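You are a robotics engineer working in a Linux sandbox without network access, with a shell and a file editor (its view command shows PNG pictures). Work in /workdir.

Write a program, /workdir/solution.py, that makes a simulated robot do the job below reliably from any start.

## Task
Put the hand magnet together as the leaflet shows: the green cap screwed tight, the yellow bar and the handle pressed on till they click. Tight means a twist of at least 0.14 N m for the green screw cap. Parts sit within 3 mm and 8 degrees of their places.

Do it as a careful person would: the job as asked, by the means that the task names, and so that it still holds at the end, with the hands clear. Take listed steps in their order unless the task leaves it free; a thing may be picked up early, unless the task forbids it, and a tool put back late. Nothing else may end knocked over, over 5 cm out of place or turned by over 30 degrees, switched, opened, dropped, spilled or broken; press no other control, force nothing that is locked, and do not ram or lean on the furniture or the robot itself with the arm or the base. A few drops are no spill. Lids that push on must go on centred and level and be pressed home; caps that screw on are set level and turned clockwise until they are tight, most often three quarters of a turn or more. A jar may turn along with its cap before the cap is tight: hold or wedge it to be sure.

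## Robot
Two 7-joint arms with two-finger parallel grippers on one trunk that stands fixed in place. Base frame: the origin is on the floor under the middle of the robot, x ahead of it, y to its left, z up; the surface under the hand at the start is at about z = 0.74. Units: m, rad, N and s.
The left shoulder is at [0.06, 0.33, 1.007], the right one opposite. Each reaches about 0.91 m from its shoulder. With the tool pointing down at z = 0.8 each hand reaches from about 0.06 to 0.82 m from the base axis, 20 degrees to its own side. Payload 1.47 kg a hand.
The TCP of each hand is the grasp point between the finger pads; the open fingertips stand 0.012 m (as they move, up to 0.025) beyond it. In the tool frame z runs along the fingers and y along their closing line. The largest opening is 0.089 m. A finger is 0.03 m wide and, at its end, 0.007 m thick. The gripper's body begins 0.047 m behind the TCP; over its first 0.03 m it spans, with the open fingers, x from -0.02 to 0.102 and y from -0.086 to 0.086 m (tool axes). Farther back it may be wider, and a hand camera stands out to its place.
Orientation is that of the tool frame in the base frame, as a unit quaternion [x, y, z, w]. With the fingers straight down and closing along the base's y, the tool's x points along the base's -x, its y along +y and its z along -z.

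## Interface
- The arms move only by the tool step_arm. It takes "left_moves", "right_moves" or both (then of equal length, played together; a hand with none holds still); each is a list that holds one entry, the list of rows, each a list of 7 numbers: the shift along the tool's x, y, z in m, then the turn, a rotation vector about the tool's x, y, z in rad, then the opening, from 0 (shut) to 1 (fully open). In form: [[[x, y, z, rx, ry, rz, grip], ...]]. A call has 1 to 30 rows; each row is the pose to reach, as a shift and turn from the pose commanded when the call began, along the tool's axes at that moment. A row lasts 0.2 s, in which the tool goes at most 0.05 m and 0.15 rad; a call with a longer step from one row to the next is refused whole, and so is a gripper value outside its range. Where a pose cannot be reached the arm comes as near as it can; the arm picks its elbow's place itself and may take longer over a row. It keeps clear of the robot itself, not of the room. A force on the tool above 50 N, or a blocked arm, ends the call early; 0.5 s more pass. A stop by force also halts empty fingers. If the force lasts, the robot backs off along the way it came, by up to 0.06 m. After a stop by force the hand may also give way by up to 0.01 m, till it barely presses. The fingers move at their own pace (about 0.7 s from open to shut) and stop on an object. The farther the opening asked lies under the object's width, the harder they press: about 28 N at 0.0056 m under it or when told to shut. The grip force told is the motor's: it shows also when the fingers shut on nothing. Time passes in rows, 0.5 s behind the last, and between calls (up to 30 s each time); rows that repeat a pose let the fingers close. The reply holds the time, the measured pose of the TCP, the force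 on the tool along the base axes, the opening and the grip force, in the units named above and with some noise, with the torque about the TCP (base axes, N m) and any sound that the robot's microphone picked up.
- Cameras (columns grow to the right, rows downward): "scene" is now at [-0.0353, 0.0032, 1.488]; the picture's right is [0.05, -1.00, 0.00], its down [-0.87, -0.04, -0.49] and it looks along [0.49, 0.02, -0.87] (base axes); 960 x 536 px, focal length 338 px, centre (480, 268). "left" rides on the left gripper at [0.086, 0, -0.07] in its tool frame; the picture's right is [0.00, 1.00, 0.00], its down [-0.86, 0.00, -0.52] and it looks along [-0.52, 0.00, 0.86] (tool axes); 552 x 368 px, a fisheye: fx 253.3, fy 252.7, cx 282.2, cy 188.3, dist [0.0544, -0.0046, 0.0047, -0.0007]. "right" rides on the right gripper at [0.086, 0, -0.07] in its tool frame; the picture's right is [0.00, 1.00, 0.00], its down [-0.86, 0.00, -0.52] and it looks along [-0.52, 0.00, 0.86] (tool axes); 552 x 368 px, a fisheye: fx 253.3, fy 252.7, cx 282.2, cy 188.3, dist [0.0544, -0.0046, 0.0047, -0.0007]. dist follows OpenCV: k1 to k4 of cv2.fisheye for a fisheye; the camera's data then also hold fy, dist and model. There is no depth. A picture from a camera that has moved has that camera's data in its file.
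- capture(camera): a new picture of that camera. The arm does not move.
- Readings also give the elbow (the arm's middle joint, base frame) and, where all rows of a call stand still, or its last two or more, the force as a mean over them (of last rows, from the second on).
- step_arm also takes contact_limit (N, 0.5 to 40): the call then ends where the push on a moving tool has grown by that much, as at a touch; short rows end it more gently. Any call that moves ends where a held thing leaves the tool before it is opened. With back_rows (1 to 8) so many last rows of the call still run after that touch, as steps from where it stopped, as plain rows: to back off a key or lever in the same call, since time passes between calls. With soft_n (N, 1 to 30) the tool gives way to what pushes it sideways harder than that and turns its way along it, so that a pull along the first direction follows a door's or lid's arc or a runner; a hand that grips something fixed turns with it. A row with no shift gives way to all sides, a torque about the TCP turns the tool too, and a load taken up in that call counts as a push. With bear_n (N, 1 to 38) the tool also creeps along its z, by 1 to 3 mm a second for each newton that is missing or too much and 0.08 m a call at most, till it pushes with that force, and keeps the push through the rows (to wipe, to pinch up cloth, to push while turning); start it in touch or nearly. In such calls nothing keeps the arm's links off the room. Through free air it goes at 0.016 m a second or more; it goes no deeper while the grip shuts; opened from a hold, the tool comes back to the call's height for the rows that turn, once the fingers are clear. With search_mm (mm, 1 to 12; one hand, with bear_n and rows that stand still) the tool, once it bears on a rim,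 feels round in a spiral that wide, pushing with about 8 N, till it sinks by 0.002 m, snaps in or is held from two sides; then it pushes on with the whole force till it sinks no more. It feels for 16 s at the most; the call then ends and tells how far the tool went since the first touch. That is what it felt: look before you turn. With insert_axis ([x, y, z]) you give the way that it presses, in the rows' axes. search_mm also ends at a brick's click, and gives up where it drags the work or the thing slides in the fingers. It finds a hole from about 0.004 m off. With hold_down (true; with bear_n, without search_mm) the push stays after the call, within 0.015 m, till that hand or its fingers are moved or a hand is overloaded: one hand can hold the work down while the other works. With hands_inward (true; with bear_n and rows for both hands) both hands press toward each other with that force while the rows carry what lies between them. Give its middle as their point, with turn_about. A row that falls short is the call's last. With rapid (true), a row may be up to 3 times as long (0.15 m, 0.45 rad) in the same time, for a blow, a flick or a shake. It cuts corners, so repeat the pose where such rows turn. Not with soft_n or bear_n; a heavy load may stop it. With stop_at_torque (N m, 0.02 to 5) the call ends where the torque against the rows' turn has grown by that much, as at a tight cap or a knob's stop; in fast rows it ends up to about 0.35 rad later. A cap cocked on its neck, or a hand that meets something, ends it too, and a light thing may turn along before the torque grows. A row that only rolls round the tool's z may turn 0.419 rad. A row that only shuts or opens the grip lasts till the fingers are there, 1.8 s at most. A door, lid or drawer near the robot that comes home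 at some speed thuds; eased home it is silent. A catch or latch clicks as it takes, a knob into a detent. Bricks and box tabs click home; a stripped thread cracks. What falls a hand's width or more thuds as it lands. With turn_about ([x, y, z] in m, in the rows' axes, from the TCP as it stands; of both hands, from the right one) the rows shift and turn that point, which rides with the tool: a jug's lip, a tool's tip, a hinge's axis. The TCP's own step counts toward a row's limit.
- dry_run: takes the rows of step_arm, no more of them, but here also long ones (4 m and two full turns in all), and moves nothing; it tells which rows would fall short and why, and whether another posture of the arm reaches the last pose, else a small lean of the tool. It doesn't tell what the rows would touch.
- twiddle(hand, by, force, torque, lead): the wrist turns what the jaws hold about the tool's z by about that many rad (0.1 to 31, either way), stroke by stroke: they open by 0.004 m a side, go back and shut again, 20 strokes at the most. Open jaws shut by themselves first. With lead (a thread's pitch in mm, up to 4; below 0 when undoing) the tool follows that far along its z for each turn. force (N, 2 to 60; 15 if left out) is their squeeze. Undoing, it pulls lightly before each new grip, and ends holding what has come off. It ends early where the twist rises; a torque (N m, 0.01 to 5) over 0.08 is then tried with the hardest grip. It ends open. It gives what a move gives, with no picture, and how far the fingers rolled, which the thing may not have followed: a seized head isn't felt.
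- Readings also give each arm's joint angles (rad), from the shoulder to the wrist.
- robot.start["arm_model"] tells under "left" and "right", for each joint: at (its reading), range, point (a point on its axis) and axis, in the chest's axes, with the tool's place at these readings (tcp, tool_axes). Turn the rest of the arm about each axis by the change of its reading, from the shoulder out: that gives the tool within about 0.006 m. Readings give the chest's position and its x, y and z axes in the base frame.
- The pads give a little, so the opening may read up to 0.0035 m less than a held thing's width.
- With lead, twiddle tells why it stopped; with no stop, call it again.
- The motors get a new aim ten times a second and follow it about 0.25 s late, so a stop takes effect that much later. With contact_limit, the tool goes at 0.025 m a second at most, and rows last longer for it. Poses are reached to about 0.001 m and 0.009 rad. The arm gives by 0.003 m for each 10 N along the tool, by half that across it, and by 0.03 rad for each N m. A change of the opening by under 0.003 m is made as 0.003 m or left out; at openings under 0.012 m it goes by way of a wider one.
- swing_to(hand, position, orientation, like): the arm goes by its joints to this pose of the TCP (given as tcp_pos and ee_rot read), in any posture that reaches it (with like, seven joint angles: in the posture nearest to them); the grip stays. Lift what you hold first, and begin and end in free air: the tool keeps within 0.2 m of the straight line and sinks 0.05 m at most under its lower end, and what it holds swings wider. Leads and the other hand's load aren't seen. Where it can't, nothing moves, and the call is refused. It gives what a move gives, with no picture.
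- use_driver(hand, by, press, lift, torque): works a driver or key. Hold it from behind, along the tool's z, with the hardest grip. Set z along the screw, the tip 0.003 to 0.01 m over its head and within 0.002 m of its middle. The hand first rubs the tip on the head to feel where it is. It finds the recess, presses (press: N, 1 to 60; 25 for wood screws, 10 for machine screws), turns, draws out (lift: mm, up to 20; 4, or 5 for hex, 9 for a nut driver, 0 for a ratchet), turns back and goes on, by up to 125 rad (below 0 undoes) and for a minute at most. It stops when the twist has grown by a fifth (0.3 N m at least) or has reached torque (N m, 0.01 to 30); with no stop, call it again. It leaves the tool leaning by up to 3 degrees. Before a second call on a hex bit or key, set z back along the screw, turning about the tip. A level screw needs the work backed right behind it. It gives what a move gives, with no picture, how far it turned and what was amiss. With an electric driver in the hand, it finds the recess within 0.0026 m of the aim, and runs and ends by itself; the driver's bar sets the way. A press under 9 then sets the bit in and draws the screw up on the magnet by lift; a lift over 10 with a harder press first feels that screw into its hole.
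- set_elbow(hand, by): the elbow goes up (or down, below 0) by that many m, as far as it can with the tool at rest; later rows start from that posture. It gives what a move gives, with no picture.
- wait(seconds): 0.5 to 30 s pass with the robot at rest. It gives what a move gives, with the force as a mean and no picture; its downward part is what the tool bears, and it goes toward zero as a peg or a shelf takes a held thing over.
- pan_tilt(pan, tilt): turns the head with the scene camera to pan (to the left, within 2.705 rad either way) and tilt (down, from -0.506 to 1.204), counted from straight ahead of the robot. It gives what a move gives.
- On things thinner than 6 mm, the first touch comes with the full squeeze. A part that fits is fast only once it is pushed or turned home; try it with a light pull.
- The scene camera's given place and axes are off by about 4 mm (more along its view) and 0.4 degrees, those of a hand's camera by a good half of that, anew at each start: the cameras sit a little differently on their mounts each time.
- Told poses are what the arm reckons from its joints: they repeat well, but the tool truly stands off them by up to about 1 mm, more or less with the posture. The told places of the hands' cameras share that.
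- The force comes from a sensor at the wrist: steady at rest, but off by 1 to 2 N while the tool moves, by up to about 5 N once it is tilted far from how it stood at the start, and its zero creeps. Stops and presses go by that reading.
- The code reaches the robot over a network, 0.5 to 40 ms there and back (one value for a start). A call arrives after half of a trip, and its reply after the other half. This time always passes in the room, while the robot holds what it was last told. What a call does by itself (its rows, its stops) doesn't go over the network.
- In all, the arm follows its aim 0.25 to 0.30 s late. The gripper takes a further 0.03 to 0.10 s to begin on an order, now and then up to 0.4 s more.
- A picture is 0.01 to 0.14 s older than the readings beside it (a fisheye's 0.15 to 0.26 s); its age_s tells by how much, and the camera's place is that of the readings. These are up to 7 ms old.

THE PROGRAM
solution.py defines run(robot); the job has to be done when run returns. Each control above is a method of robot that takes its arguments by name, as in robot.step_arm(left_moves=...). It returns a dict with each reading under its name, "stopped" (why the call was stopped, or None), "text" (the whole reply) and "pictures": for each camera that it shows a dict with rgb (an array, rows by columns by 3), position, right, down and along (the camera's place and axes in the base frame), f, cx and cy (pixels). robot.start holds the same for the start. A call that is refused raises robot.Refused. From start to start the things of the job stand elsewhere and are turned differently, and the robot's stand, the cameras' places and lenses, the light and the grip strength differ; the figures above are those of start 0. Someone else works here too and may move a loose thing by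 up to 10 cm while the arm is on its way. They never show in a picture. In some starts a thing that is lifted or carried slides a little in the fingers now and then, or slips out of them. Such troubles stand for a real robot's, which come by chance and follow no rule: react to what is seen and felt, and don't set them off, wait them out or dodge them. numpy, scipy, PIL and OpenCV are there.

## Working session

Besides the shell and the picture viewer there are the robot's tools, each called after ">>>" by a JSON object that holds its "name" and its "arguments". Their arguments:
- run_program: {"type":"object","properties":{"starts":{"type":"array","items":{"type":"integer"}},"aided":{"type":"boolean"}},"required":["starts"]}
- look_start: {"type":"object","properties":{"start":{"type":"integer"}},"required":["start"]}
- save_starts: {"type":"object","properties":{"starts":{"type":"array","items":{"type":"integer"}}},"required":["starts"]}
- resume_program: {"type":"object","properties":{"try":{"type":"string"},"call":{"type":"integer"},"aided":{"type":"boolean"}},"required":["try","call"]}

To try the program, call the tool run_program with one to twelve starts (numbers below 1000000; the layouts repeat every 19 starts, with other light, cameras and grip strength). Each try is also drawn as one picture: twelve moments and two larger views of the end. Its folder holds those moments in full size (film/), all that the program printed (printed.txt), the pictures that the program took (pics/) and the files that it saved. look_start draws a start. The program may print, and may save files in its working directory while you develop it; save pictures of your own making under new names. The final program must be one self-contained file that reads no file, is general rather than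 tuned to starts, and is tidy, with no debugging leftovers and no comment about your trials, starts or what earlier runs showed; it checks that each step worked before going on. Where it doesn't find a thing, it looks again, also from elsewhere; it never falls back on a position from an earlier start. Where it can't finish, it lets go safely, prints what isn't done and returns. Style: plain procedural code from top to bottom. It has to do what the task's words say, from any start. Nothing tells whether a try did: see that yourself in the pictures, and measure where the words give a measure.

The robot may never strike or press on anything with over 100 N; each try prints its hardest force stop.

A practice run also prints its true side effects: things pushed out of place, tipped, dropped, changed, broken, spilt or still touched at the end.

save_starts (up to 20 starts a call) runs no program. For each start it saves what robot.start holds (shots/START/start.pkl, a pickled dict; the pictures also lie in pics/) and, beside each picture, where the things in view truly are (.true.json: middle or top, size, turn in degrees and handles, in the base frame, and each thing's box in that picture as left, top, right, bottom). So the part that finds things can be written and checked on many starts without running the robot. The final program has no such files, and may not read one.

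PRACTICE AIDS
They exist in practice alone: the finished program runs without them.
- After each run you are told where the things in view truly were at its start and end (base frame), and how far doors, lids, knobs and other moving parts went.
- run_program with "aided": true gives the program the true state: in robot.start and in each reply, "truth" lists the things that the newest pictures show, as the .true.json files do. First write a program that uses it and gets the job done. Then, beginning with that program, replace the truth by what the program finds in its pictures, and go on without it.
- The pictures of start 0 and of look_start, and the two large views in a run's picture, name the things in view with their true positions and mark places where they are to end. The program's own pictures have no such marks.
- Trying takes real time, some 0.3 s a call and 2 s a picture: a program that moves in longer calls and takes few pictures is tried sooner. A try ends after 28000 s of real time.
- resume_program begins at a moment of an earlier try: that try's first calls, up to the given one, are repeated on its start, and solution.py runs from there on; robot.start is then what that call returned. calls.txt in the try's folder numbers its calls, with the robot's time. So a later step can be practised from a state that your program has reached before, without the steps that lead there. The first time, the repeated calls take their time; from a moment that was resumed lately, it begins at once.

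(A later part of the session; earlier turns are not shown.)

```bash
cd /workdir; cat src/40_motion.py src/70_job.py
```

```text
# ---------------------------------------------------------------- arms

FULL_OPENING = 0.0889
DOWN = turned(Y, 180)
EASY_JOINTS = np.array([0.5, -0.3, 0, 2.1, 0, 1.2, 0])
JOINT_WEIGHTS = np.array([0.3, 0.3, 1, 0.1, 0.3, 0.3, 0.02])

link = {}    # the robot, its last reply and the snaps heard
hands = {}   # by side: the arm's model, the pose and opening last asked for, its load, its corrections
where = {}   # the poses of the things that have been found
fitted = []  # the parts that are on or in the can


def arm_poses(side, joints):
    """For rows of joint angles: the tool's poses, the joints' axes and points on these."""
    model = hands[side]["model"]
    T, axes, anchors = np.tile(hands[side]["chest"], (len(joints), 1, 1)), [], []
    for angles, at, axis, point in zip(joints.T, model["at"], model["axis"], model["point"]):
        step = np.tile(np.eye(4), (len(joints), 1, 1))
        step[:, :3, :3] = Rotation.from_rotvec(np.outer(angles - at, unit(np.array(axis)))).as_matrix()
        step[:, :3, 3] = point - step[:, :3, :3] @ point
        T = T @ step
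        axes.append(T[:, :3, :3] @ axis)
        anchors.append(T[:, :3, :3] @ point + T[:, :3, 3])
    return T @ frame(*model["tool_axes"], model["tcp"]), np.stack(axes, 1), np.stack(anchors, 1)


def reach_for(side, goals, joints):
    """Joint angles for each goal, found from these, and how awkward they are (huge if out of reach)."""
    low, high = np.array(hands[side]["model"]["range"]).T
    for count in range(45):
        tools, axes, anchors = arm_poses(side, joints)
        error = np.c_[goals[:, :3, 3] - tools[:, :3, 3],
                      0.3 * turn_of(goals[:, :3, :3] @ tools[:, :3, :3].transpose(0, 2, 1))]
        J = np.concatenate([np.cross(axes, tools[:, None, :3, 3] - anchors), 0.3 * axes], 2)
        cramp = np.maximum(low + 0.45 - joints, 0) - np.maximum(joints - high + 0.45, 0)
        ease = (cramp - 0.3 * JOINT_WEIGHTS * (joints - EASY_JOINTS)) * (np.arange(7) < 6) * (count < 38)
        wanted = error[..., None] - J.transpose(0, 2, 1) @ ease[..., None]
        step = (J @ np.linalg.solve(J.transpose(0, 2, 1) @ J + 1e-4 * np.eye(6), wanted))[..., 0] + ease
        joints = joints + step / np.maximum(1, abs(step).max(1, keepdims=True) / 0.4)
        joints[:, :6] = np.clip(joints[:, :6], low[:6] + 0.05, high[:6] - 0.05)
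        joints[:, 6] = (joints[:, 6] + np.pi) % (2 * np.pi) - np.pi
    return joints, (np.square(joints - EASY_JOINTS) @ JOINT_WEIGHTS + 30 * np.square(cramp).sum(1)
                    + 1e3 * (np.linalg.norm(error, axis=1) > 0.002))


def postures(side, goals):
    """The easiest joint angles for each goal, and how awkward they are."""
    seeds = [[*EASY_JOINTS[:4], *wrist, 0] for wrist in ((0, 1.2), (1.3, 1), (-1.3, 1), (0, -0.6))]
    joints, cost = reach_for(side, np.repeat(goals, 4, 0), np.tile(seeds, (len(goals), 1)))
    best = 4 * np.arange(len(goals)) + cost.reshape(-1, 4).argmin(1)
    return joints[best], cost[best]


def wound_back(side, T, span):
    """T rolled about its z so that the wrist has room for a clockwise roll by span."""
    joints = postures(side, [T])[0][0]
    return T @ pose(turn=Z * (joints[6] * hands[side]["sign"] - span / 2))


def bench(*left_out):
    """The solids of the table and of all that is known to be on it."""
    return placed(TABLE, where["board"]) + [solid for name, T in where.items() if name not in left_out
                                            for solid in placed(MODELS[name]["solids"], T)]


def obstacles(*left_out):
    return bench(*left_out) + placed(LEAFLETS, where["board"]) + TRUNK if "board" in where else TRUNK


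def arm_clearance(side, joints, distance):
    """For rows of joint angles, how far forearm and wrist stay from the obstacles."""
    tools, _, anchors = arm_poses(side, joints)
    ends = np.stack([anchors[:, 3], anchors[:, 5], tools[:, :3, 3] - 0.25 * tools[:, :3, 2]], 1)
    share = np.linspace(0, 1, 10)[:, None, None, None]
    return distance(ends[:, :2] * share + ends[:, 1:] * (1 - share)).min((0, 2)) - 0.06


def hand_skin(width, load=()):
    return np.r_[skin([*fingers(width), *load], 0.006), skin(hand_body(width) + CAMERA_BODY, 0.015)]


def command(name, **arguments):
    link["reply"] = getattr(link["robot"], name)(**arguments)
    link["snaps"] += "snap" in str(link["reply"].get("heard"))
    log_call(name, arguments)  #DEV
    return link["reply"]


def reading(side, key):
    return np.array(link["reply"][f"{side}_{key}"])


def told_tool(side):
    return pose(reading(side, "tcp_pos"), Rotation.from_quat(reading(side, "ee_rot")).as_rotvec())


def tool(side):
    """The tool's pose, corrected by what its camera last saw of the board."""
    return hands[side]["drift"] @ told_tool(side)


def send(side, steps, **options):
    """Plays rows of shift and turn; tells whether they ran to their end."""
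    hand, last = hands[side], np.array(steps[-1])
    rows = [[*map(float, step), min(1.0, hand["width"] / FULL_OPENING)] for step in steps]
    stopped = command("step_arm", **{f"{side}_moves": [rows]}, **options)["stopped"]
    if stopped:
        last *= (np.linalg.inv(hand["aim"]) @ told_tool(side))[:3, 3] @ last[:3] / (last[:3] @ last[:3] + 1e-9)
    hand["aim"] = hand["aim"] @ pose(last[:3], last[3:])
    if "bear_n" in options or not alike(hand["aim"], told_tool(side), 0.002, 1.5):
        hand["aim"] = told_tool(side)
    return not stopped


def glide(side, T, pace=0.03, **options):
    """Moves the tool straight to T, by pace metres a row; tells whether it got there."""
    way = np.linalg.inv(hands[side]["drift"] @ hands[side]["aim"]) @ T
    count = int(min(30, 1 + max(np.linalg.norm(way[:3, 3]) / pace, np.linalg.norm(turn_of(way)) / 0.13)))
    steps = np.outer(np.arange(1, count + 1) / count, np.r_[way[:3, 3], turn_of(way)])
    return send(side, steps, **options) and alike(tool(side), T, 0.005, 3)


def set_fingers(side, width):
    if width != hands[side]["width"]:
        hands[side]["width"] = width
        send(side, np.zeros((2, 6)))


def swing(side, T, joints):
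    """Takes the arm by its joints to T, uncorrected; tells whether it got there."""
    try:
        command("swing_to", hand=side, position=T[:3, 3].tolist(), like=joints.tolist(),
                orientation=Rotation.from_matrix(T[:3, :3]).as_quat().tolist())
    except link["robot"].Refused:
        log("REFUSED swing", side, T[:3, 3], joints)  #DEV
        return False
    hands[side]["aim"] = T if alike(T, told_tool(side), 0.002, 1.5) else told_tool(side)
    return not link["reply"]["stopped"]


def travel(side, goal, joints=None):
    """Takes the tool and its load up over everything, across and down to the goal."""
    points, distance = hand_skin(reading(side, "opening"), hands[side]["load"]), distance_to(obstacles())
    top = max([BOARD_Z + 0.07] + [carry(T, MODELS[name]["skin"])[:, 2].max() for name, T in where.items()])
    seeds = np.array([reading(side, "joint angles"), postures(side, [goal])[0][0] if joints is None else joints])
    routes = []
    for level in top + np.array([0.03, 0.06, 0.1, 0.15]) + 0.1 * (len(where) < 4):
        ends = np.array([nudged(T, Z * max(0, level - carry(T, points)[:, 2].min())) for T in (tool(side), goal)])
        (begin, end), cost = reach_for(side, ends, seeds)
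        for bend in (0, 0.3, 0.6):
            middle = (begin + end) / 2 * (1 - bend) + EASY_JOINTS * bend
            path = np.r_[np.linspace(begin, middle, 12), np.linspace(middle, end, 12)]
            gap = min(distance(carry(arm_poses(side, path)[0], points)).min(),
                      arm_clearance(side, path, distance).min())
            routes.append((min(gap, 0.02) - (cost.max() > 500), ends, [middle, end] if bend else [end]))
    _, ends, stops = max(routes, key=first)
    if not alike(ends[0], tool(side), 0.005, 3) and not glide(side, ends[0]) and link["reply"]["stopped"]:
        return False
    for joints in stops:
        T = np.linalg.inv(hands[side]["drift"]) @ ends[1] if joints is stops[-1] else arm_poses(side, joints[None])[0][0]
        if not swing(side, T, joints):
            return False
    return alike(ends[1], goal, 0.001, 1) or glide(side, goal)


def park(side):
    sign = hands[side]["sign"]
    goal = pose((0.22, 0.55 * sign, 1.02)) @ turned(Z, 90 * sign) @ DOWN
    if not alike(tool(side), goal, 0.03, 10):
        travel(side, goal)


def make_way(side):
    park("left" if side == "right" else "right")


# ---------------------------------------------------------------- taking and setting parts

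ORDER = ("rod", "magnet", "buffer", "spring", "cap", "bar", "handle")
IN_HAND = (0.003, 0.001, 0.003, 0.01, 0.1, 0.005)
ON_CAN = (0.003, 0.003, 0.003, 0.03, 0.03, 0.1)

# Offsets of the aim, toward the camera and across, for when a part meets the work.
OFFSETS = np.array([(0, 0), (0, 0), (1, 0), (-1, 0), (0, 1), (0, -1), (2, 0), (-2, 0),
                    (1.3, 1.3), (-1.3, -1.3), (-1.3, 1.3), (1.3, -1.3), (3, 0), (-3, 0)]) * 0.0011


def holding(plan):
    return -0.004 < reading(plan["side"], "opening") - plan["width"] < 0.003


def let_go(side, width):
    """Opens the fingers a little and draws the hand back along them."""
    set_fingers(side, width + LOOSENING)
    hands[side]["load"] = []
    glide(side, backed_off(tool(side))[0], pace=0.012)


def take(name, plan):
    """Grips a part where it lies; tells whether the hand has it."""
    side = plan["side"]
    make_way(side)
    set_fingers(side, plan["opening"])
    if not (travel(side, backed_off(where[name] @ plan["grasp"])[0], plan["joints"]) and still_there(name, look(side))):
        return False
    glide(side, where[name] @ plan["grasp"], pace=0.003, contact_limit=4)
    if still_there(name, look(side)) and alike(tool(side), where[name] @ plan["grasp"], 0.004, 4):
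        offset = (np.linalg.inv(where[name] @ plan["grasp"]) @ tool(side))[:3, 3]
        glide(side, tool(side) @ pose(-offset * Y))
        set_fingers(side, 0)
        if holding(plan):
            plan.update(grasp=plan["grasp"] @ pose(offset * (X + Z)), lay=where.pop(name))
            hands[side]["load"] = placed(MODELS[name]["solids"], np.linalg.inv(plan["grasp"]))
            return True
        doubt(name)
    let_go(side, plan["opening"] - LOOSENING)
    return False


def lay_aside(name, plan):
    """Lays a held part down on a free piece of the board."""
    side, lay = plan["side"], free_place(name, plan)
    if travel(side, nudged(lay @ plan["grasp"], 0.03 * Z)):
        glide(side, lay @ plan["grasp"], pace=0.002, contact_limit=3)
    let_go(side, plan["opening"] - LOOSENING)
    doubts.append((name, lay[:3, 3]))


def take_aim(name, plan):
    """Sees how the part sits in the hand and where the thing stands that it goes on. Gives the
    tool's pose in the part's frame, and how far off the can's axis the part has to go."""
    side, model = plan["side"], MODELS[name]
    view = look(side)
    T = tool(side) @ np.linalg.inv(plan["grasp"])
    axes = pose(carry(T, plan["point"]), turn_of(tool(side)))
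    kept = fit(model, T, [view], np.array(IN_HAND) / 8, bench(), axes, (2, 1.5, 1))
    slid = fit(model, T, [view], IN_HAND, bench(), axes, (8, 6, 4, 3, 2, 1.5, 1))
    scores = [edge_score(model, U, [view], bench()) for U in (kept, slid)]
    log("in hand", name, np.round(scores, 2), *[log_way(np.linalg.inv(axes) @ U @ np.linalg.inv(T) @ axes) for U in (kept, slid)])  #DEV
    T = slid if scores[1] > scores[0] + 0.08 else kept
    log_part("held", name, T)  #DEV
    hands[side]["load"] = placed(model["solids"], np.linalg.inv(tool(side)) @ T)
    goal = dict(rod="can", handle="cap").get(name, "rod")
    where[goal] = fit(MODELS[goal], where[goal], [view], UPRIGHT, bench(goal) + placed(model["solids"], T))
    log_part("goal %.2f" % edge_score(MODELS[goal], where[goal], [view], bench(goal) + placed(model["solids"], T)), goal, where[goal])  #DEV
    return np.linalg.inv(T) @ tool(side), where[goal][:3, 3] - on_can(where[goal][2, 3])[:3, 3]


def set_on(name, plan):
    """Takes the held part to the can and lowers it into place; tells whether it went on."""
    side, heights, grasp, aside = plan["side"], HEIGHTS[name], plan["grasp"], np.zeros(3)

    def at(height, shift):
        return nudged(on_can(height, plan["heading"]), shift) @ grasp

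    if not travel(side, at(heights["look"], aside), plan["set_joints"]):
        return False
    for ahead, across in OFFSETS:
        for _ in range(3):
            if not holding(plan):
                return False
            glide(side, at(heights["look"], aside), pace=0.015)
            grasp, aside = take_aim(name, plan)
            if alike(tool(side), at(heights["look"], aside), 0.005, 3):
                break
        sideways = unit(np.cross(Z, carry(at(0, 0), EYE) - on_can(0)[:3, 3]))
        shift = aside + ahead * np.cross(sideways, Z) + across * sideways
        low = release_height(name, dict(plan, grasp=grasp))
        glide(side, at(heights["entry"] + 0.015, shift), pace=0.005, contact_limit=4)
        glide(side, at(max(low, heights["on"] - 0.012), shift), pace=0.0015, contact_limit=3)
        foot = (tool(side) @ np.linalg.inv(grasp))[2, 3]
        log("thread", name, ahead, across, "foot %.4f low %.4f" % (foot, low))  #DEV
        if foot < heights["on"] and holding(plan):
            if not link["reply"]["stopped"]:
                glide(side, at(low, shift * (name not in ("magnet", "buffer", "spring"))), pace=0.002, contact_limit=3)
            where[name] = tool(side) @ np.linalg.inv(grasp)
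            return True
    return False


def seated(name, side):
    """Tells whether the part that was just let go over the can has come to its seat."""
    view, released = look(side), where[name]
    seat = nudged(released, Z * (HEIGHTS[name]["seat"] - released[2, 3]), turn_between(released[:3, 2], Z))
    high, hanging = refit(name, released, [view], ON_CAN)
    low, sitting = refit(name, seat, [view], ON_CAN)
    log_part("hanging %.2f" % high, name, hanging)  #DEV
    log_part("sitting %.2f" % low, name, sitting)  #DEV
    where[name] = seat if name in ("magnet", "buffer", "spring") else pose((*sitting[:2, 3], seat[2, 3]), turn_of(sitting) * Z)
    return True


def bear(side, force, shift=(0, 0, 0)):
    """Pushes along the fingers with this force, and keeps pushing after the call."""
    return send(side, [[*(shift @ tool(side)[:3, :3]), 0, 0, 0]] * 8, bear_n=force)


def roll(side, angle, pace, **options):
    count = int(np.ceil(abs(angle) / pace))
    return send(side, np.outer(np.arange(1, count + 1) / count, [0, 0, 0, 0, 0, angle]), **options)


def screw_cap(side):
    """Turns the cap clockwise, stroke by stroke, bearing down so that the can can't turn along."""
    start = wound_back(side, where["cap"] @ pose(Z * 0.06) @ DOWN, 4.5)
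    set_fingers(side, 0.066)
    travel(side, start)
    where["cap"] = refit("cap", where["cap"], [look(side)], ON_CAN)[1]
    log_part("to screw", "cap", where["cap"])  #DEV
    start = pose((*where["cap"][:2, 3], HEIGHTS["cap"]["seat"] + 0.0075 + tip_reach(0.0527)), turn_of(start))
    for stroke in range(8):
        start[2, 3] = max(HEIGHTS["cap"]["seat"] + 0.0045 + tip_reach(0.0527), start[2, 3] + 0.003 * (stroke == 0) - 0.0015)
        glide(side, start, pace=0.004, contact_limit=4)
        set_fingers(side, 0)
        bear(side, 30)
        rest, twist, turn = reading(side, "wrist_torque")[2], 0, 0
        while twist < TIGHT and turn < 4.4:
            free = roll(side, 1.5, 0.1, bear_n=30, stop_at_torque=max(0.02, TIGHT + 0.02 - twist))
            twist, turn = reading(side, "wrist_torque")[2] - rest if free else TIGHT, turn + 1.5
        bear(side, 1)
        set_fingers(side, 0.066)
        if twist >= TIGHT:
            glide(side, nudged(start, 0.05 * Z) @ pose(turn=turn_of(np.linalg.inv(start) @ tool(side))))
            where["cap"] = refit("cap", where["cap"], [look(side)], ON_CAN)[1]
            log_part("screwed", "cap", where["cap"])  #DEV
            where["cap"] = pose((*where["cap"][:2, 3], HEIGHTS["cap"]["seat"]))
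            return True
        roll(side, -turn, 0.4)
    return False


TIGHT = 0.19


def turn_and_press(name, side):
    """Turns the loosely set bar or handle along the board and presses it down till it snaps."""
    top, width = dict(bar=(0.02, 0.0166), handle=(0.114, 0.0174))[name]
    for _ in range(3):
        heading = np.degrees(np.arctan2(where[name][1, 0], where[name][0, 0]))
        wrong = (final_heading() - heading + 90) % 180 - 90
        log("heading", name, wrong)  #DEV
        if abs(wrong) < 2.5:
            break
        grips = np.array([where[name] @ pose(Z * (top - (0.008 if name == "bar" else 0.014) + tip_reach(width)))
                          @ turned(Z, flip) @ DOWN for flip in (0, 180)])
        halfway = postures(side, grips @ turned(Z, -wrong / 2))[0]
        grip = grips[abs(halfway[:, 6]).argmin()]
        set_fingers(side, width + 0.02)
        travel(side, nudged(grip, 0.03 * Z))
        seen = refit(name, where[name], [look(side)], (0.002, 0.002, 0.0005, 0.01, 0.01, 0.1))[1]
        log_part("to turn", name, seen)  #DEV
        turn = np.degrees(turn_of(seen @ np.linalg.inv(where[name]))[2])
        grip = nudged(grip, (seen - where[name])[:3, 3] * (X + Y)) @ turned(Z, -turn)
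        glide(side, grip, pace=0.003, contact_limit=3)
        set_fingers(side, width - 0.002)
        glide(side, grip @ turned(Z, turn - wrong))
        where[name] = nudged(seen, 0, Z * np.radians(wrong - turn))
        let_go(side, width + 0.012)
        seen = refit(name, where[name], [look(side)], (0.002, 0.002, 0.0005, 0.01, 0.01, 0.1))[1]
        log_part("turned", name, seen)  #DEV
        where[name] = pose((*seen[:2, 3], HEIGHTS[name]["seat"]), turn_of(seen) * Z)
    set_fingers(side, 0)
    presses = np.array([where[name] @ pose(Z * (top + tip_reach(0))) @ turned(Z, flip) @ DOWN for flip in (0, 180)])
    press = presses[np.argmax(presses[:, :3, 0] @ tool(side)[:3, 0])]
    above = nudged(press, 0.015 * Z)
    if not (alike(tool(side), above, 0.04, 20) and glide(side, above)):
        travel(side, above)
    glide(side, nudged(press, -0.006 * Z), pace=0.0015, contact_limit=2)
    touch, snaps = tool(side)[:3, 3], link["snaps"]
    for force in (10, 17, 24, 31, 38, 38):
        if link["snaps"] == snaps:
            bear(side, force, (touch - tool(side)[:3, 3] + 0.00015 * reading(side, "force")) * (X + Y))
    bear(side, 1)
    glide(side, nudged(press, 0.04 * Z))
    return link["snaps"] > snaps


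def put_on(name):
    """Gets a part from the bench onto the can; gives the hand that did it. Where it lies
    too awkwardly for that, it is first laid elsewhere."""
    failed = []
    for _ in range(10):
        find_missing()
        plan = plan_for(name, failed, True) or plan_for(name, failed, False)
        log_plan(name, plan)  #DEV
        if plan is None:
            doubt(name)
        elif not take(name, plan):
            failed.append(plan["grasp"])
        elif "heading" in plan and set_on(name, plan):
            let_go(plan["side"], plan["width"])
            if seated(name, plan["side"]):
                fitted.append(name)
                return plan["side"]
        elif holding(plan):
            lay_aside(name, plan)
        else:
            hands[plan["side"]]["load"] = []
            doubts.append((name, tool(plan["side"])[:3, 3]))
    raise RuntimeError(f"the {name} could not be put on")


def start_up(robot):
    link.update(robot=robot, reply=robot.start, snaps=0)
    for state in (where, fitted, doubts):
        state.clear()
    for side, sign in (("left", 1), ("right", -1)):
        hands[side] = dict(model=robot.start["arm_model"][side], sign=sign, aim=told_tool(side), load=[],
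                           chest=frame(*robot.start["chest axes"], robot.start["chest position"]),
                           width=float(reading(side, "opening")), fix=np.eye(4), drift=np.eye(4))


def assemble():
    for name in ORDER:
        if name in fitted: continue  #DEV
        checkpoint(name)  #DEV
        side = put_on(name)
        if name == "cap" and not screw_cap(side):
            raise RuntimeError("the cap did not get tight")
        if name in ("bar", "handle") and not turn_and_press(name, side):
            raise RuntimeError(f"the {name} did not click")


def run(robot):
    start_up(robot)
    try:
        if not restore(robot):  #DEV
            search_views(survey_board())  #UNDENT
        assemble()
    except (RuntimeError, robot.Refused) as trouble:
        print("Not done:", trouble)
        log_trouble()  #DEV
    for side in hands:
        park(side)
    log_end()  #DEV
```

```bash
cd /workdir; cat src/10_geometry.py src/20_models.py src/30_vision.py
```

```text
"""Puts the hand magnet together: rod, magnet, buffer, spring, cap, bar, handle."""
import itertools

import cv2
import numpy as np
from scipy.spatial.transform import Rotation

X, Y, Z = np.eye(3)


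# ---------------------------------------------------------------- poses (4 x 4 matrices)

def unit(v):
    return v / (np.linalg.norm(v, axis=-1, keepdims=True) + 1e-12)


def first(items):
    return items[0]


def pose(shift=(0, 0, 0), turn=(0, 0, 0)):
    T = np.eye(4)
    T[:3, :3] = Rotation.from_rotvec(turn).as_matrix()
    T[:3, 3] = shift
    return T


def frame(x, y, z, origin):
    return np.r_[np.array([x, y, z, origin]).T, [[0, 0, 0, 1]]]


def turned(axis, degrees):
    return pose(turn=axis * np.radians(degrees))


def carry(T, points):
    """The points moved by a pose, or by each of many poses."""
    return points @ np.swapaxes(T[..., :3, :3], -1, -2) + (T[:3, 3] if T.ndim == 2 else T[:, None, :3, 3])


def turn_of(T):
    return Rotation.from_matrix(T[..., :3, :3]).as_rotvec()


def nudged(T, shift, turn=(0, 0, 0)):
    """T shifted, and turned about its own origin, both along the base axes."""
    return pose(T[:3, 3] + shift, turn) @ pose(-T[:3, 3]) @ T


def alike(T, U, metres, degrees):
    way = np.linalg.inv(T) @ U
    return np.linalg.norm(way[:3, 3]) < metres and np.linalg.norm(turn_of(way)) < np.radians(degrees)


def turn_between(a, b):
    axis = np.cross(a, b)
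    return unit(axis + 1e-9 * X) * np.arctan2(np.linalg.norm(axis), a @ b)


# ---------------------------------------------------------------- solids, in mm

def box(low, high, bevel=0, T=np.eye(4)):
    low, high = np.array(low) / 1e3, np.array(high) / 1e3
    return dict(frame=T @ pose((low + high) / 2), half=abs(high - low) / 2 - bevel / 1e3,
                bevel=bevel / 1e3, ring=-1.0)


def tube(start, end, radius, bore=0):
    start, end = np.array(start) / 1e3, np.array(end) / 1e3
    ring = (radius + bore) / 2e3 if bore else 0.0
    return dict(frame=pose((start + end) / 2, turn_between(Z, unit(end - start))),
                half=np.array([radius / 1e3 - ring, 1.0, np.linalg.norm(end - start) / 2]),
                bevel=0.0, ring=ring)


def disc(low, high, radius, bore=0, at=(0, 0)):
    return tube((*at, low), (*at, high), radius, bore)


def placed(solids, T):
    return [dict(solid, frame=T @ solid["frame"]) for solid in solids]


def distance_to(solids):
    """Gives the function that tells how far points lie outside these solids."""
    inverse = np.linalg.inv([solid["frame"] for solid in solids]).astype(np.float32)
    axes, origin = inverse[:, :3, :3].transpose(1, 0, 2), inverse[:, :3, 3].T[..., None]
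    half, bevel, ring = (np.float32([solid[key] for solid in solids]).T[..., None]
                         for key in ("half", "bevel", "ring"))

    def distance(points):
        q = abs(axes @ points.reshape(-1, 3).T.astype(np.float32) + origin)
        q[0] = np.where(ring < 0, q[0], abs(np.sqrt(q[0] ** 2 + q[1] ** 2) - ring))
        q -= half
        outside = np.sqrt((np.maximum(q, 0) ** 2).sum(0)) + np.minimum(q.max(0), 0)
        return (outside - bevel).min(0).reshape(points.shape[:-1])

    return distance


def spread(half, step):
    count = max(1, round(2 * half / step))
    return (np.arange(count) + 0.5) / count * 2 * half - half


def outline(solids, step):
    """Rows of point, direction and radius: sharp edges (radius 0) and the axes of round sides."""
    rows = []
    for solid in solids:
        half, ring, own = solid["half"], solid["ring"], []
        if ring < 0:
            for along, u, v in ((X, Y, Z), (Y, Z, X), (Z, X, Y)):
                own += [[*(s * along + half * (i * u + j * v)), *along, radius]
                        for s in spread(half @ along, step) for i in (-1, 1) for j in (-1, 1)
                        for radius in {solid["bevel"], -solid["bevel"]}]
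        else:
            for radius in (ring + half[0], ring - half[0])[:1 + (ring > 0)]:
                own += [[radius * np.cos(a), radius * np.sin(a), z, -np.sin(a), np.cos(a), 0, 0]
                        for a in spread(np.pi, step / radius) for z in (-half[2], half[2])]
            own += [[0, 0, z, 0, 0, 1, side * (ring + half[0])]
                    for z in spread(half[2], step) for side in (-1, 1)]
        own = np.array(own)
        rows.append(np.c_[carry(solid["frame"], own[:, :3]),
                          own[:, 3:6] @ solid["frame"][:3, :3].T, own[:, 6]])
    return np.vstack(rows)


def skin(solids, step):
    """Points all over the surfaces of these solids."""
    points = []
    for solid in solids:
        half = solid["half"] + solid["bevel"]
        if solid["ring"] >= 0:
            half = half * X + solid["ring"] * (X + Y) + half[0] * Y + half * Z
        ticks = [np.linspace(-h, h, int(2 * h / step + 1e-6) + 2) for h in half]
        grid = np.stack(np.meshgrid(*ticks), -1).reshape(-1, 3)
        grid = grid[(abs(grid) > half - 1e-6).any(1)]
        if solid["ring"] >= 0:
            grid[:, :2] = unit(grid[:, :2]) * abs(grid[:, :2]).max(1, keepdims=True)
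            grid = grid[np.hypot(*grid[:, :2].T) >= solid["ring"] - solid["half"][0]]
        points.append(carry(solid["frame"], grid))
    return np.vstack(points)


# ---------------------------------------------------------------- the things of the job

TABLE_Z, BOARD_Z = 0.740, 0.749
TABLE = [dict(box((-200, -900, -60), (600, 900, -9)), ground=True)]
BOARD = [dict(solid, ground=True) for solid in (box((-119.3, -278.5, -9), (119.3, 278.5, 0.7)),
                                                box((34, 104, 0.7), (86, 156, 7)),
                                                disc(0, 3, 27, at=(-30, -200)))]
BOARD += [box((-5, -35, 0.7), (65, 35, 20))] + [
    disc(0, height, 3.5, at=at) for at, height in
    (((-10, 210), 10), ((-50, 130), 7), ((-60, 50), 16), ((-60, -60), 8), ((60, -120), 14))]
CAN_SEAT = pose((0.03, 0, 0.0015))
LEAFLETS = [box((0, -900, 0), (150, 500, 285), T=pose((0.135, 0, -0.009)) @ turned(Y, 15))]
TRUNK = [box((-150, -270, 0), (110, 270, 1080))]
CAN = [disc(0, 62, 23, 20.6)]
SOLIDS = dict(
    rod=[disc(0, 3.6, 19), disc(3.6, 103, 3.75)],
    magnet=[disc(0.7, 11.7, 19, 4.9)],
    buffer=[disc(0.7, 8.9, 14, 4.5)],
    spring=[disc(0.4, 33, 7.7, 5.8)],
    cap=[disc(1.2, 15.8, 26.3, 4.5), disc(0.6, 1.2, 29.6, 25)],
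    bar=[box((-20.6, -8.3, 10.3), (20.6, 8.3, 20), bevel=3.5), disc(0.7, 10.3, 7.7, 5)],
    handle=[tube((-26, 0, 105.3), (26, 0, 105.3), 8.7), disc(0.6, 11.2, 30.3, 27.5)]
    + [tube((side * x0, 0, z0), (side * x1, 0, z1), 1.5) for side in (-1, 1)
       for x0, z0, x1, z1 in ((30, 8, 35, 29), (35, 29, 35, 99), (35, 99, 29, 105.3))])


def tip_reach(width):
    """How far the fingertips stand beyond the TCP at this opening."""
    return np.interp(width, (0, .022, .036, .0486, .062, .076, .0889),
                     (.0248, .0251, .0245, .0232, .0205, .0168, .0124))


def fingers(width):
    y, z = width * 500, tip_reach(width) * 1e3
    return [box((-16, side * y, z - back), (16, side * (y + thick), z - front))
            for side in (-1, 1) for front, back, thick in ((0, 11, 7), (11, 43, 12))]


def hand_body(width):
    y, z = width * 500, tip_reach(width) * 1e3
    return ([tube((0, side * (y + 12), z - 44), (0, side * (y + 34), z - 72), 14) for side in (-1, 1)]
            + [box((-25, -53, -75), (25, 53, -46)), box((-38, -53, -155), (38, 53, -75)),
               box((-58, -20, -120), (-30, 20, -83)), disc(-200, -155, 42)])


EYE = np.array([0.086, 0, -0.07])
CAMERA_BODY = [box((73, -14, -98), (111, 14, -64)), tube((35, 0, -122), (90, 0, -92), 9)]


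def make_model(solids, step, colour=None, tinted=1, rests=()):
    """A thing's solids with its outline and skin. The first `tinted` solids have its colour;
    rests lists how it may lie, as (lean in degrees, count of headings, their span)."""
    model = dict(solids=solids, edges=outline(solids, step), skin=skin(solids, 2 * step), colour=colour,
                 round=all(solid["ring"] >= 0 and solid["frame"][2, 2] > 0.999 for solid in solids))
    if colour:
        points = skin(solids[:tinted], 0.002)
        middle = points.mean(0)
        cloud = np.random.default_rng(0).uniform(points.min(0) - 0.012, points.max(0) + 0.012, (20000, 3))
        gap = distance_to(solids[:tinted])(cloud)
        model.update(middle=middle, core=cloud[gap < 0][:40], halo=cloud[abs(gap - 0.01) < 0.002][:30],
                     size=min(0.04, np.linalg.norm(points - middle, axis=1).max()),
                     extent=np.linalg.norm(model["skin"] - middle, axis=1).max(),
                     tint=0.3 if colour in ("light", "grey") else 0.7, rests=[])
        for lean, count, span in rests:
            for heading in np.arange(count) * span / count:
                T = turned(Z, heading) @ turned(X, lean) @ pose(-middle)
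                model["rests"].append(pose(-Z * carry(T, model["skin"])[:, 2].min()) @ T)
    return model


RING_RESTS = ((0, 1, 360), (30, 6, 360), (90, 6, 180))
MODELS = dict(
    board=make_model(BOARD, 0.004),
    can=make_model(CAN, 0.002),
    cap=make_model(SOLIDS["cap"], 0.003, "green", 2, ((0, 1, 360), (25, 6, 360), (180, 1, 360))),
    handle=make_model(SOLIDS["handle"], 0.003, "green", 1, ((0, 12, 180), (100, 36, 360))),
    rod=make_model(SOLIDS["rod"], 0.0025, "yellow", 2, ((0, 1, 360), (99, 36, 360))),
    bar=make_model(SOLIDS["bar"], 0.0015, "yellow", 2, ((0, 12, 180), (90, 24, 360), (180, 12, 180))),
    magnet=make_model(SOLIDS["magnet"], 0.002, "dark", 1, RING_RESTS),
    buffer=make_model(SOLIDS["buffer"], 0.002, "light", 1, RING_RESTS),
    spring=make_model(SOLIDS["spring"], 0.0015, "grey", 1, ((0, 1, 360), (90, 12, 180))))


# ---------------------------------------------------------------- pictures

def project(view, points):
    """Pixel columns and rows of points in the base frame."""
    x, y, z = np.moveaxis((points - view["pose"][:3, 3]) @ view["pose"][:3, :3], -1, 0)
    scale = 1 / np.maximum(z, 1e-3)
    if view["dist"] is not None:
        radius = np.hypot(x, y) + 1e-12
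        angle = np.arctan2(radius, z)
        scale = angle * np.polyval([*view["dist"][::-1], 1], np.minimum(angle, 1.5) ** 2) / radius
    return np.stack([x * scale, y * scale], -1) * view["focal"] + view["centre"]


def sample(image, pixels):
    pixels = np.float32(pixels)
    return cv2.remap(image, pixels[..., 0], pixels[..., 1], cv2.INTER_LINEAR)


def make_view(picture, tool=None, width=None, fix=np.eye(4)):
    """A picture with its camera, its colour gradients and the mask of what it shows of the bench."""
    camera = frame(*(picture[key] for key in ("right", "down", "along", "position")))
    camera = pose(camera[:3, 3], turn_of(camera))
    rgb = cv2.GaussianBlur(np.float32(picture["rgb"]), (0, 0), 0.6)
    level = cv2.GaussianBlur(rgb.mean(2), (0, 0), 3)[..., None] + 40
    view = dict(pose=camera @ fix, rgb=rgb, dist=picture.get("dist"),
                focal=np.array([picture["f"], picture.get("fy", picture["f"])]),
                centre=np.array([picture["cx"], picture["cy"]]),
                gx=cv2.Scharr(rgb, -1, 1, 0) / 32 / level, gy=cv2.Scharr(rgb, -1, 0, 1) / 32 / level)
    free = np.zeros(rgb.shape[:2], np.float32)
    free[3:-3, 3:-3] = 1
    if tool is not None:
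        rows, columns = np.indices(free.shape)
        free *= np.hypot(columns - picture["cx"], rows - picture["cy"]) < 1.1 * picture["f"]
        for solid in placed(fingers(width) + hand_body(width)[:3], tool):
            hull = cv2.convexHull(np.int32(project(view, skin([solid], 0.01)).round()))
            cv2.fillConvexPoly(free, hull, 0)
    view["free"] = cv2.erode(free, np.ones((7, 7)))
    return view


def visible_edges(edges, distance, eye):
    """Those points of an outline that are seen from the eye, with their directions."""
    points, along, radius = edges[:, :3], edges[:, 3:6], edges[:, 6:]
    away = points - eye
    away -= along * (away * along).sum(1, keepdims=True)
    sine = np.minimum(abs(radius) / np.linalg.norm(away, axis=1, keepdims=True), 1)
    away = unit(away)
    points = points + radius * np.sqrt(1 - sine ** 2) * np.cross(along, away) - abs(radius) * sine * away
    ray, travelled, seen = unit(eye - points), np.zeros(len(points)), np.ones(len(points), bool)
    for step in 0.0007 * 1.25 ** np.arange(15):
        gap = distance(points + ray * travelled[:, None])
        seen &= gap > -0.0002
        travelled += np.maximum(gap, step)
    return points[seen], along[seen]


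def match_edges(view, points, along, reach):
    """For edge points of a model: how their pixels move across the edge when they move, how
    many pixels off the picture's edge lies, and how well it matches (0 to 1)."""
    pixels = project(view, points)
    slope = (project(view, points[:, None] + 1e-4 * np.eye(3)) - pixels[:, None]) / 1e-4
    tangent = unit((slope * along[..., None]).sum(1))
    normal = tangent[:, ::-1] * [1, -1]
    offsets = np.arange(-2.5 * reach - 1, 2.5 * reach + 1.1, 0.5)
    line = pixels[:, None] + offsets[:, None] * normal[:, None]
    gx, gy = sample(view["gx"], line), sample(view["gy"], line)
    nx, ny = np.float32(normal.T)[..., None, None]
    across = np.sqrt(((gx * nx + gy * ny) ** 2).sum(2))
    strength = np.maximum(across - np.sqrt(((gx * ny - gy * nx) ** 2).sum(2)), 0)[:, 1:-1] ** 2
    before, here, after = across[:, :-2], across[:, 1:-1], across[:, 2:]
    offsets = offsets[1:-1] + 0.25 * (after - before) / np.maximum(2 * here - before - after, 1e-6)
    match = (strength / (strength + 0.04 ** 2) * ((here > before) & (here >= after))
             * np.exp(-0.5 * (offsets / reach) ** 2))
    best = np.arange(len(points)), match.argmax(1)
    return (slope * normal[:, None]).sum(2), np.where(match[best] > 0, offsets[best], 0), match[best]


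def in_sight(view, model, T, cover=()):
    """The model's edge points that this view shows when it stands at T, in the model's frame."""
    eye = carry(np.linalg.inv(T), view["pose"][:3, 3])
    solids = model["solids"] + placed(cover, np.linalg.inv(T))
    points, along = visible_edges(model["edges"], distance_to(solids), eye)
    free = sample(view["free"], project(view, carry(T, points))[None])[0] > 0.5 if len(points) else []
    return points[free], along[free]


def edge_equations(view, points, along, reach):
    """Weighted rows that tie a shift and a turn about the base origin to the edges' offsets."""
    if not len(points):
        return np.zeros((0, 6)), np.zeros(0)
    slope, offset, match = match_edges(view, points, along, reach)
    weight = np.sqrt(match)
    return np.c_[slope, np.cross(points, slope)] * weight[:, None], offset * weight


def about(T):
    """Turns a shift and turn along T's own axes into one about the base origin."""
    R = T[:3, :3]
    return np.block([[R, np.cross(T[:3, 3], R.T).T], [np.zeros((3, 3)), R]])


def fit(model, T, views, slack, cover=(), axes=None, reaches=(4, 3, 2, 1.5, 1)):
    """The pose near T at which the model's edges lie on those of the pictures. slack is how
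    far it may be expected to shift along and turn about the given axes (else its own)."""
    axes = T if axes is None else axes
    stiffness, moved, own = np.diag(1 / np.square(slack)), np.zeros(6), np.linalg.inv(axes) @ T
    stiffness[3:, 3:] += 1e8 * model["round"] * np.outer(own[:3, 2], own[:3, 2])
    for reach in reaches:
        seen = [(view, *in_sight(view, model, T, cover)) for view in views]
        for _ in range(2):
            rows = [edge_equations(view, carry(T, points), along @ T[:3, :3].T, reach)
                    for view, points, along in seen]
            A, b = np.vstack([A for A, _ in rows]) @ about(axes), np.concatenate([b for _, b in rows])
            step = np.linalg.solve(A.T @ A + stiffness, A.T @ b - stiffness @ moved)
            axes, moved = axes @ pose(step[:3], step[3:]), moved + step
            T = axes @ own
    return T


def calibrate(board, views, pivot):
    """Fits the board's pose and the error in a camera's mounting to views taken while the
    hand turned about the upright through the pivot."""
    stiffness = np.diag(1 / np.square([0.01, 0.01, 1e-5, 0.003, 0.003, 0.05] + [0.003] * 3 + [0.005] * 3))
    fix = np.eye(4)
    for reach in np.repeat((10, 7, 5, 3, 2, 1.5, 1), 3):
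        H, g = stiffness.copy(), -stiffness @ np.r_[np.zeros(6), fix[:3, 3], turn_of(fix)]
        for view in views:
            view = dict(view, pose=view["pose"] @ fix)
            points, along = in_sight(view, MODELS["board"], board)
            A, b = edge_equations(view, carry(board, points), along @ board[:3, :3].T, reach)
            A = np.c_[A @ about(pose(pivot)), -A @ about(view["pose"])]
            H, g = H + A.T @ A, g + A.T @ b
        step = np.linalg.solve(H, g)
        board, fix = pose(pivot + step[:3], step[3:6]) @ pose(-pivot) @ board, fix @ pose(step[6:9], step[9:])
    return board, fix


def edge_score(model, T, views, cover=()):
    """The share of the model's visible outline that the pictures bear out."""
    matches = [np.zeros(10)]
    for view in views:
        points, along = in_sight(view, model, T, cover)
        if len(points):
            matches.append(match_edges(view, carry(T, points), along @ T[:3, :3].T, 1)[2])
    return np.concatenate(matches).mean()


def ramp(x, start, end):
    return np.clip((x - start) / (end - start), 0, 1)


def add_colours(view, board):
    """Maps of how much each pixel has each part's colour, judged against the board's wood."""
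    pixels = project(view, carry(board, skin([box((-110, -270, 0), (110, 270, 0))], 0.01)))[None]
    shown = sample(view["free"], pixels) > 0.5
    wood = np.median(sample(view["rgb"], pixels)[shown], 0) if shown.sum() > 50 else (158, 130, 92)
    red, light, blue = np.moveaxis(np.log((view["rgb"] + 4) / (np.float32(wood) + 4)), -1, 0)
    around = np.float32(cv2.medianBlur(np.uint8(view["rgb"]), 61))
    change = np.log((view["rgb"] + 4) / (around + 4))
    green = ramp(red - light, -0.35, -0.55)
    grey = ramp(blue - light, 0.08, 0.2) * (1 - green)
    odd = ramp(np.linalg.norm(change, axis=2), 0.08, 0.25)
    view["colours"] = dict(green=green, yellow=ramp(blue - light, -0.2, -0.45),
                           dark=grey * ramp(light, -0.15, -0.4), grey=grey * odd,
                           light=grey * odd * ramp(light, -0.2, 0.15))


def uncovered(view, solids):
    """The mask of what a view shows beside these solids."""
    mask = view["free"].copy()
    for solid in solids:
        if solid.get("ground"):
            continue
        points = skin([solid], 0.01)
        if ((points - view["pose"][:3, 3]) @ view["pose"][:3, 2]).min() > 0:
            cv2.fillConvexPoly(mask, cv2.convexHull(np.int32(project(view, points).round())), 0)
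    return cv2.erode(mask, np.ones((3, 3)))


def colour_share(layers, points):
    """The mean of a colour map over the views that show each point."""
    total = sum(sample(layer, project(view, points)) for view, layer in layers)
    return total[..., 0] / (total[..., 1] + 0.2)


def colour_layers(model, views, cover):
    masks = [uncovered(view, cover) for view in views]
    return [(view, np.dstack([view["colours"][model["colour"]] * mask, mask])) for view, mask in zip(views, masks)]


def judge(model, T, layers, cover):
    """How well a part at T agrees with the pictures' edges and colours, and whether it could rest there."""
    gap = distance_to(cover)(carry(T, model["skin"])).min()
    tint = colour_share(layers, carry(T, model["core"])[None]).mean()
    return (edge_score(model, T, [view for view, _ in layers], cover) * ramp(tint, 0, model["tint"])
            * ramp(gap, -0.008, -0.002) * ramp(gap, 0.009, 0.003))


def polish(model, T, layers, cover, rounds):
    """Fits a part from T and from poses scattered round the best so far; gives score and pose."""
    views, random = [view for view, _ in layers], np.random.default_rng(0)
    swing = min(0.25, 0.012 / model["extent"])
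    best, start = (0.0, T), T
    for _ in range(rounds):
        T = fit(model, start, views, (0.01, 0.01, 0.01, 0.2, 0.2, 0.2), cover)
        best = max(best, (judge(model, T, layers, cover), T), key=first)
        start = (best[1] @ pose(model["middle"] + random.normal(0, 0.002, 3), random.normal(0, swing, 3))
                 @ pose(-model["middle"]))
    return best


def best_layers(layers, point):
    """The nearest few of the views that show this point."""
    return sorted(layers, key=lambda layer: np.linalg.norm(layer[0]["pose"][:3, 3] - point)
                  - sample(layer[1], project(layer[0], point)[None, None])[0, 0, 1])[:4]


def search(model, views, spots, cover):
    """Looks for a part over a grid of spots on the bench; gives score and pose of the best find."""
    layers = colour_layers(model, views, cover)
    shares = [np.float32(colour_share(layers, spots + height * Z)) for height in (0.004, 0.014)]
    contrast = np.max([cv2.GaussianBlur(share, (0, 0), 1.5) - cv2.GaussianBlur(share, (0, 0), 8)
                       for share in shares], 0)
    finds = [(0.0, np.eye(4), layers)]
    while contrast.max() > 0.06 and len(finds) < 40:
        place = spots.reshape(-1, 3)[contrast.argmax()]
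        away = np.linalg.norm(spots - place, axis=2)
        contrast[away < 0.025] = 0
        near, close, guesses = spots[away < model["size"]], best_layers(layers, place + 0.01 * Z), []
        for rest in model["rests"]:
            score = (colour_share(close, near[:, None] + carry(rest, model["core"])).mean(1)
                     - 0.5 * colour_share(close, near[:, None] + carry(rest, model["halo"])).mean(1))
            guesses.append((score.max(), pose(near[score.argmax()]) @ rest))
        guesses.sort(key=first, reverse=True)
        for _ in range(4):
            if guesses:
                T = guesses[0][1]
                finds.append((*polish(model, T, close, cover, 1), close))
                guesses = [guess for guess in guesses if guess[1][:3, 2] @ T[:3, 2] < 0.8]
    finds.sort(key=first, reverse=True)
    return max((polish(model, T, close, cover, 6) for _, T, close in finds[:3]), key=first)


def grid(xs, ys, z):
    return np.stack(np.meshgrid(xs, ys, [z]), -1)[:, :, 0]


def board_in(view):
    """The pose of the work board in a picture of the whole bench: a patch of wood of its size."""
    spots = grid(np.arange(0.1, 1.0, 0.005), np.arange(-0.7, 0.7, 0.005), BOARD_Z)
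    rgb = sample(view["rgb"], project(view, spots)) + 4
    warmth = np.log(rgb[..., 0] / rgb[..., 2])
    wood, finds = np.float32(ramp(warmth - np.percentile(warmth, 40), 0.15, 0.35)), []
    patch = grid(*[np.arange(-70, 71) * 0.005] * 2, 0)
    for heading in range(-30, 31, 2):
        beyond = (abs(carry(turned(Z, -heading), patch)) - BOARD[0]["half"])[..., :2].max(2)
        inner, rim = beyond < 0, abs(beyond - 0.015) < 0.015
        match = cv2.filter2D(wood, -1, inner / inner.sum() - rim / rim.sum())
        finds.append((match.max(), pose(spots.reshape(-1, 3)[match.argmax()]) @ turned(Z, heading)))
    return fit(MODELS["board"], max(finds, key=first)[1], [view], (0.01, 0.01, 1e-6, 1e-6, 1e-6, 0.05))
```

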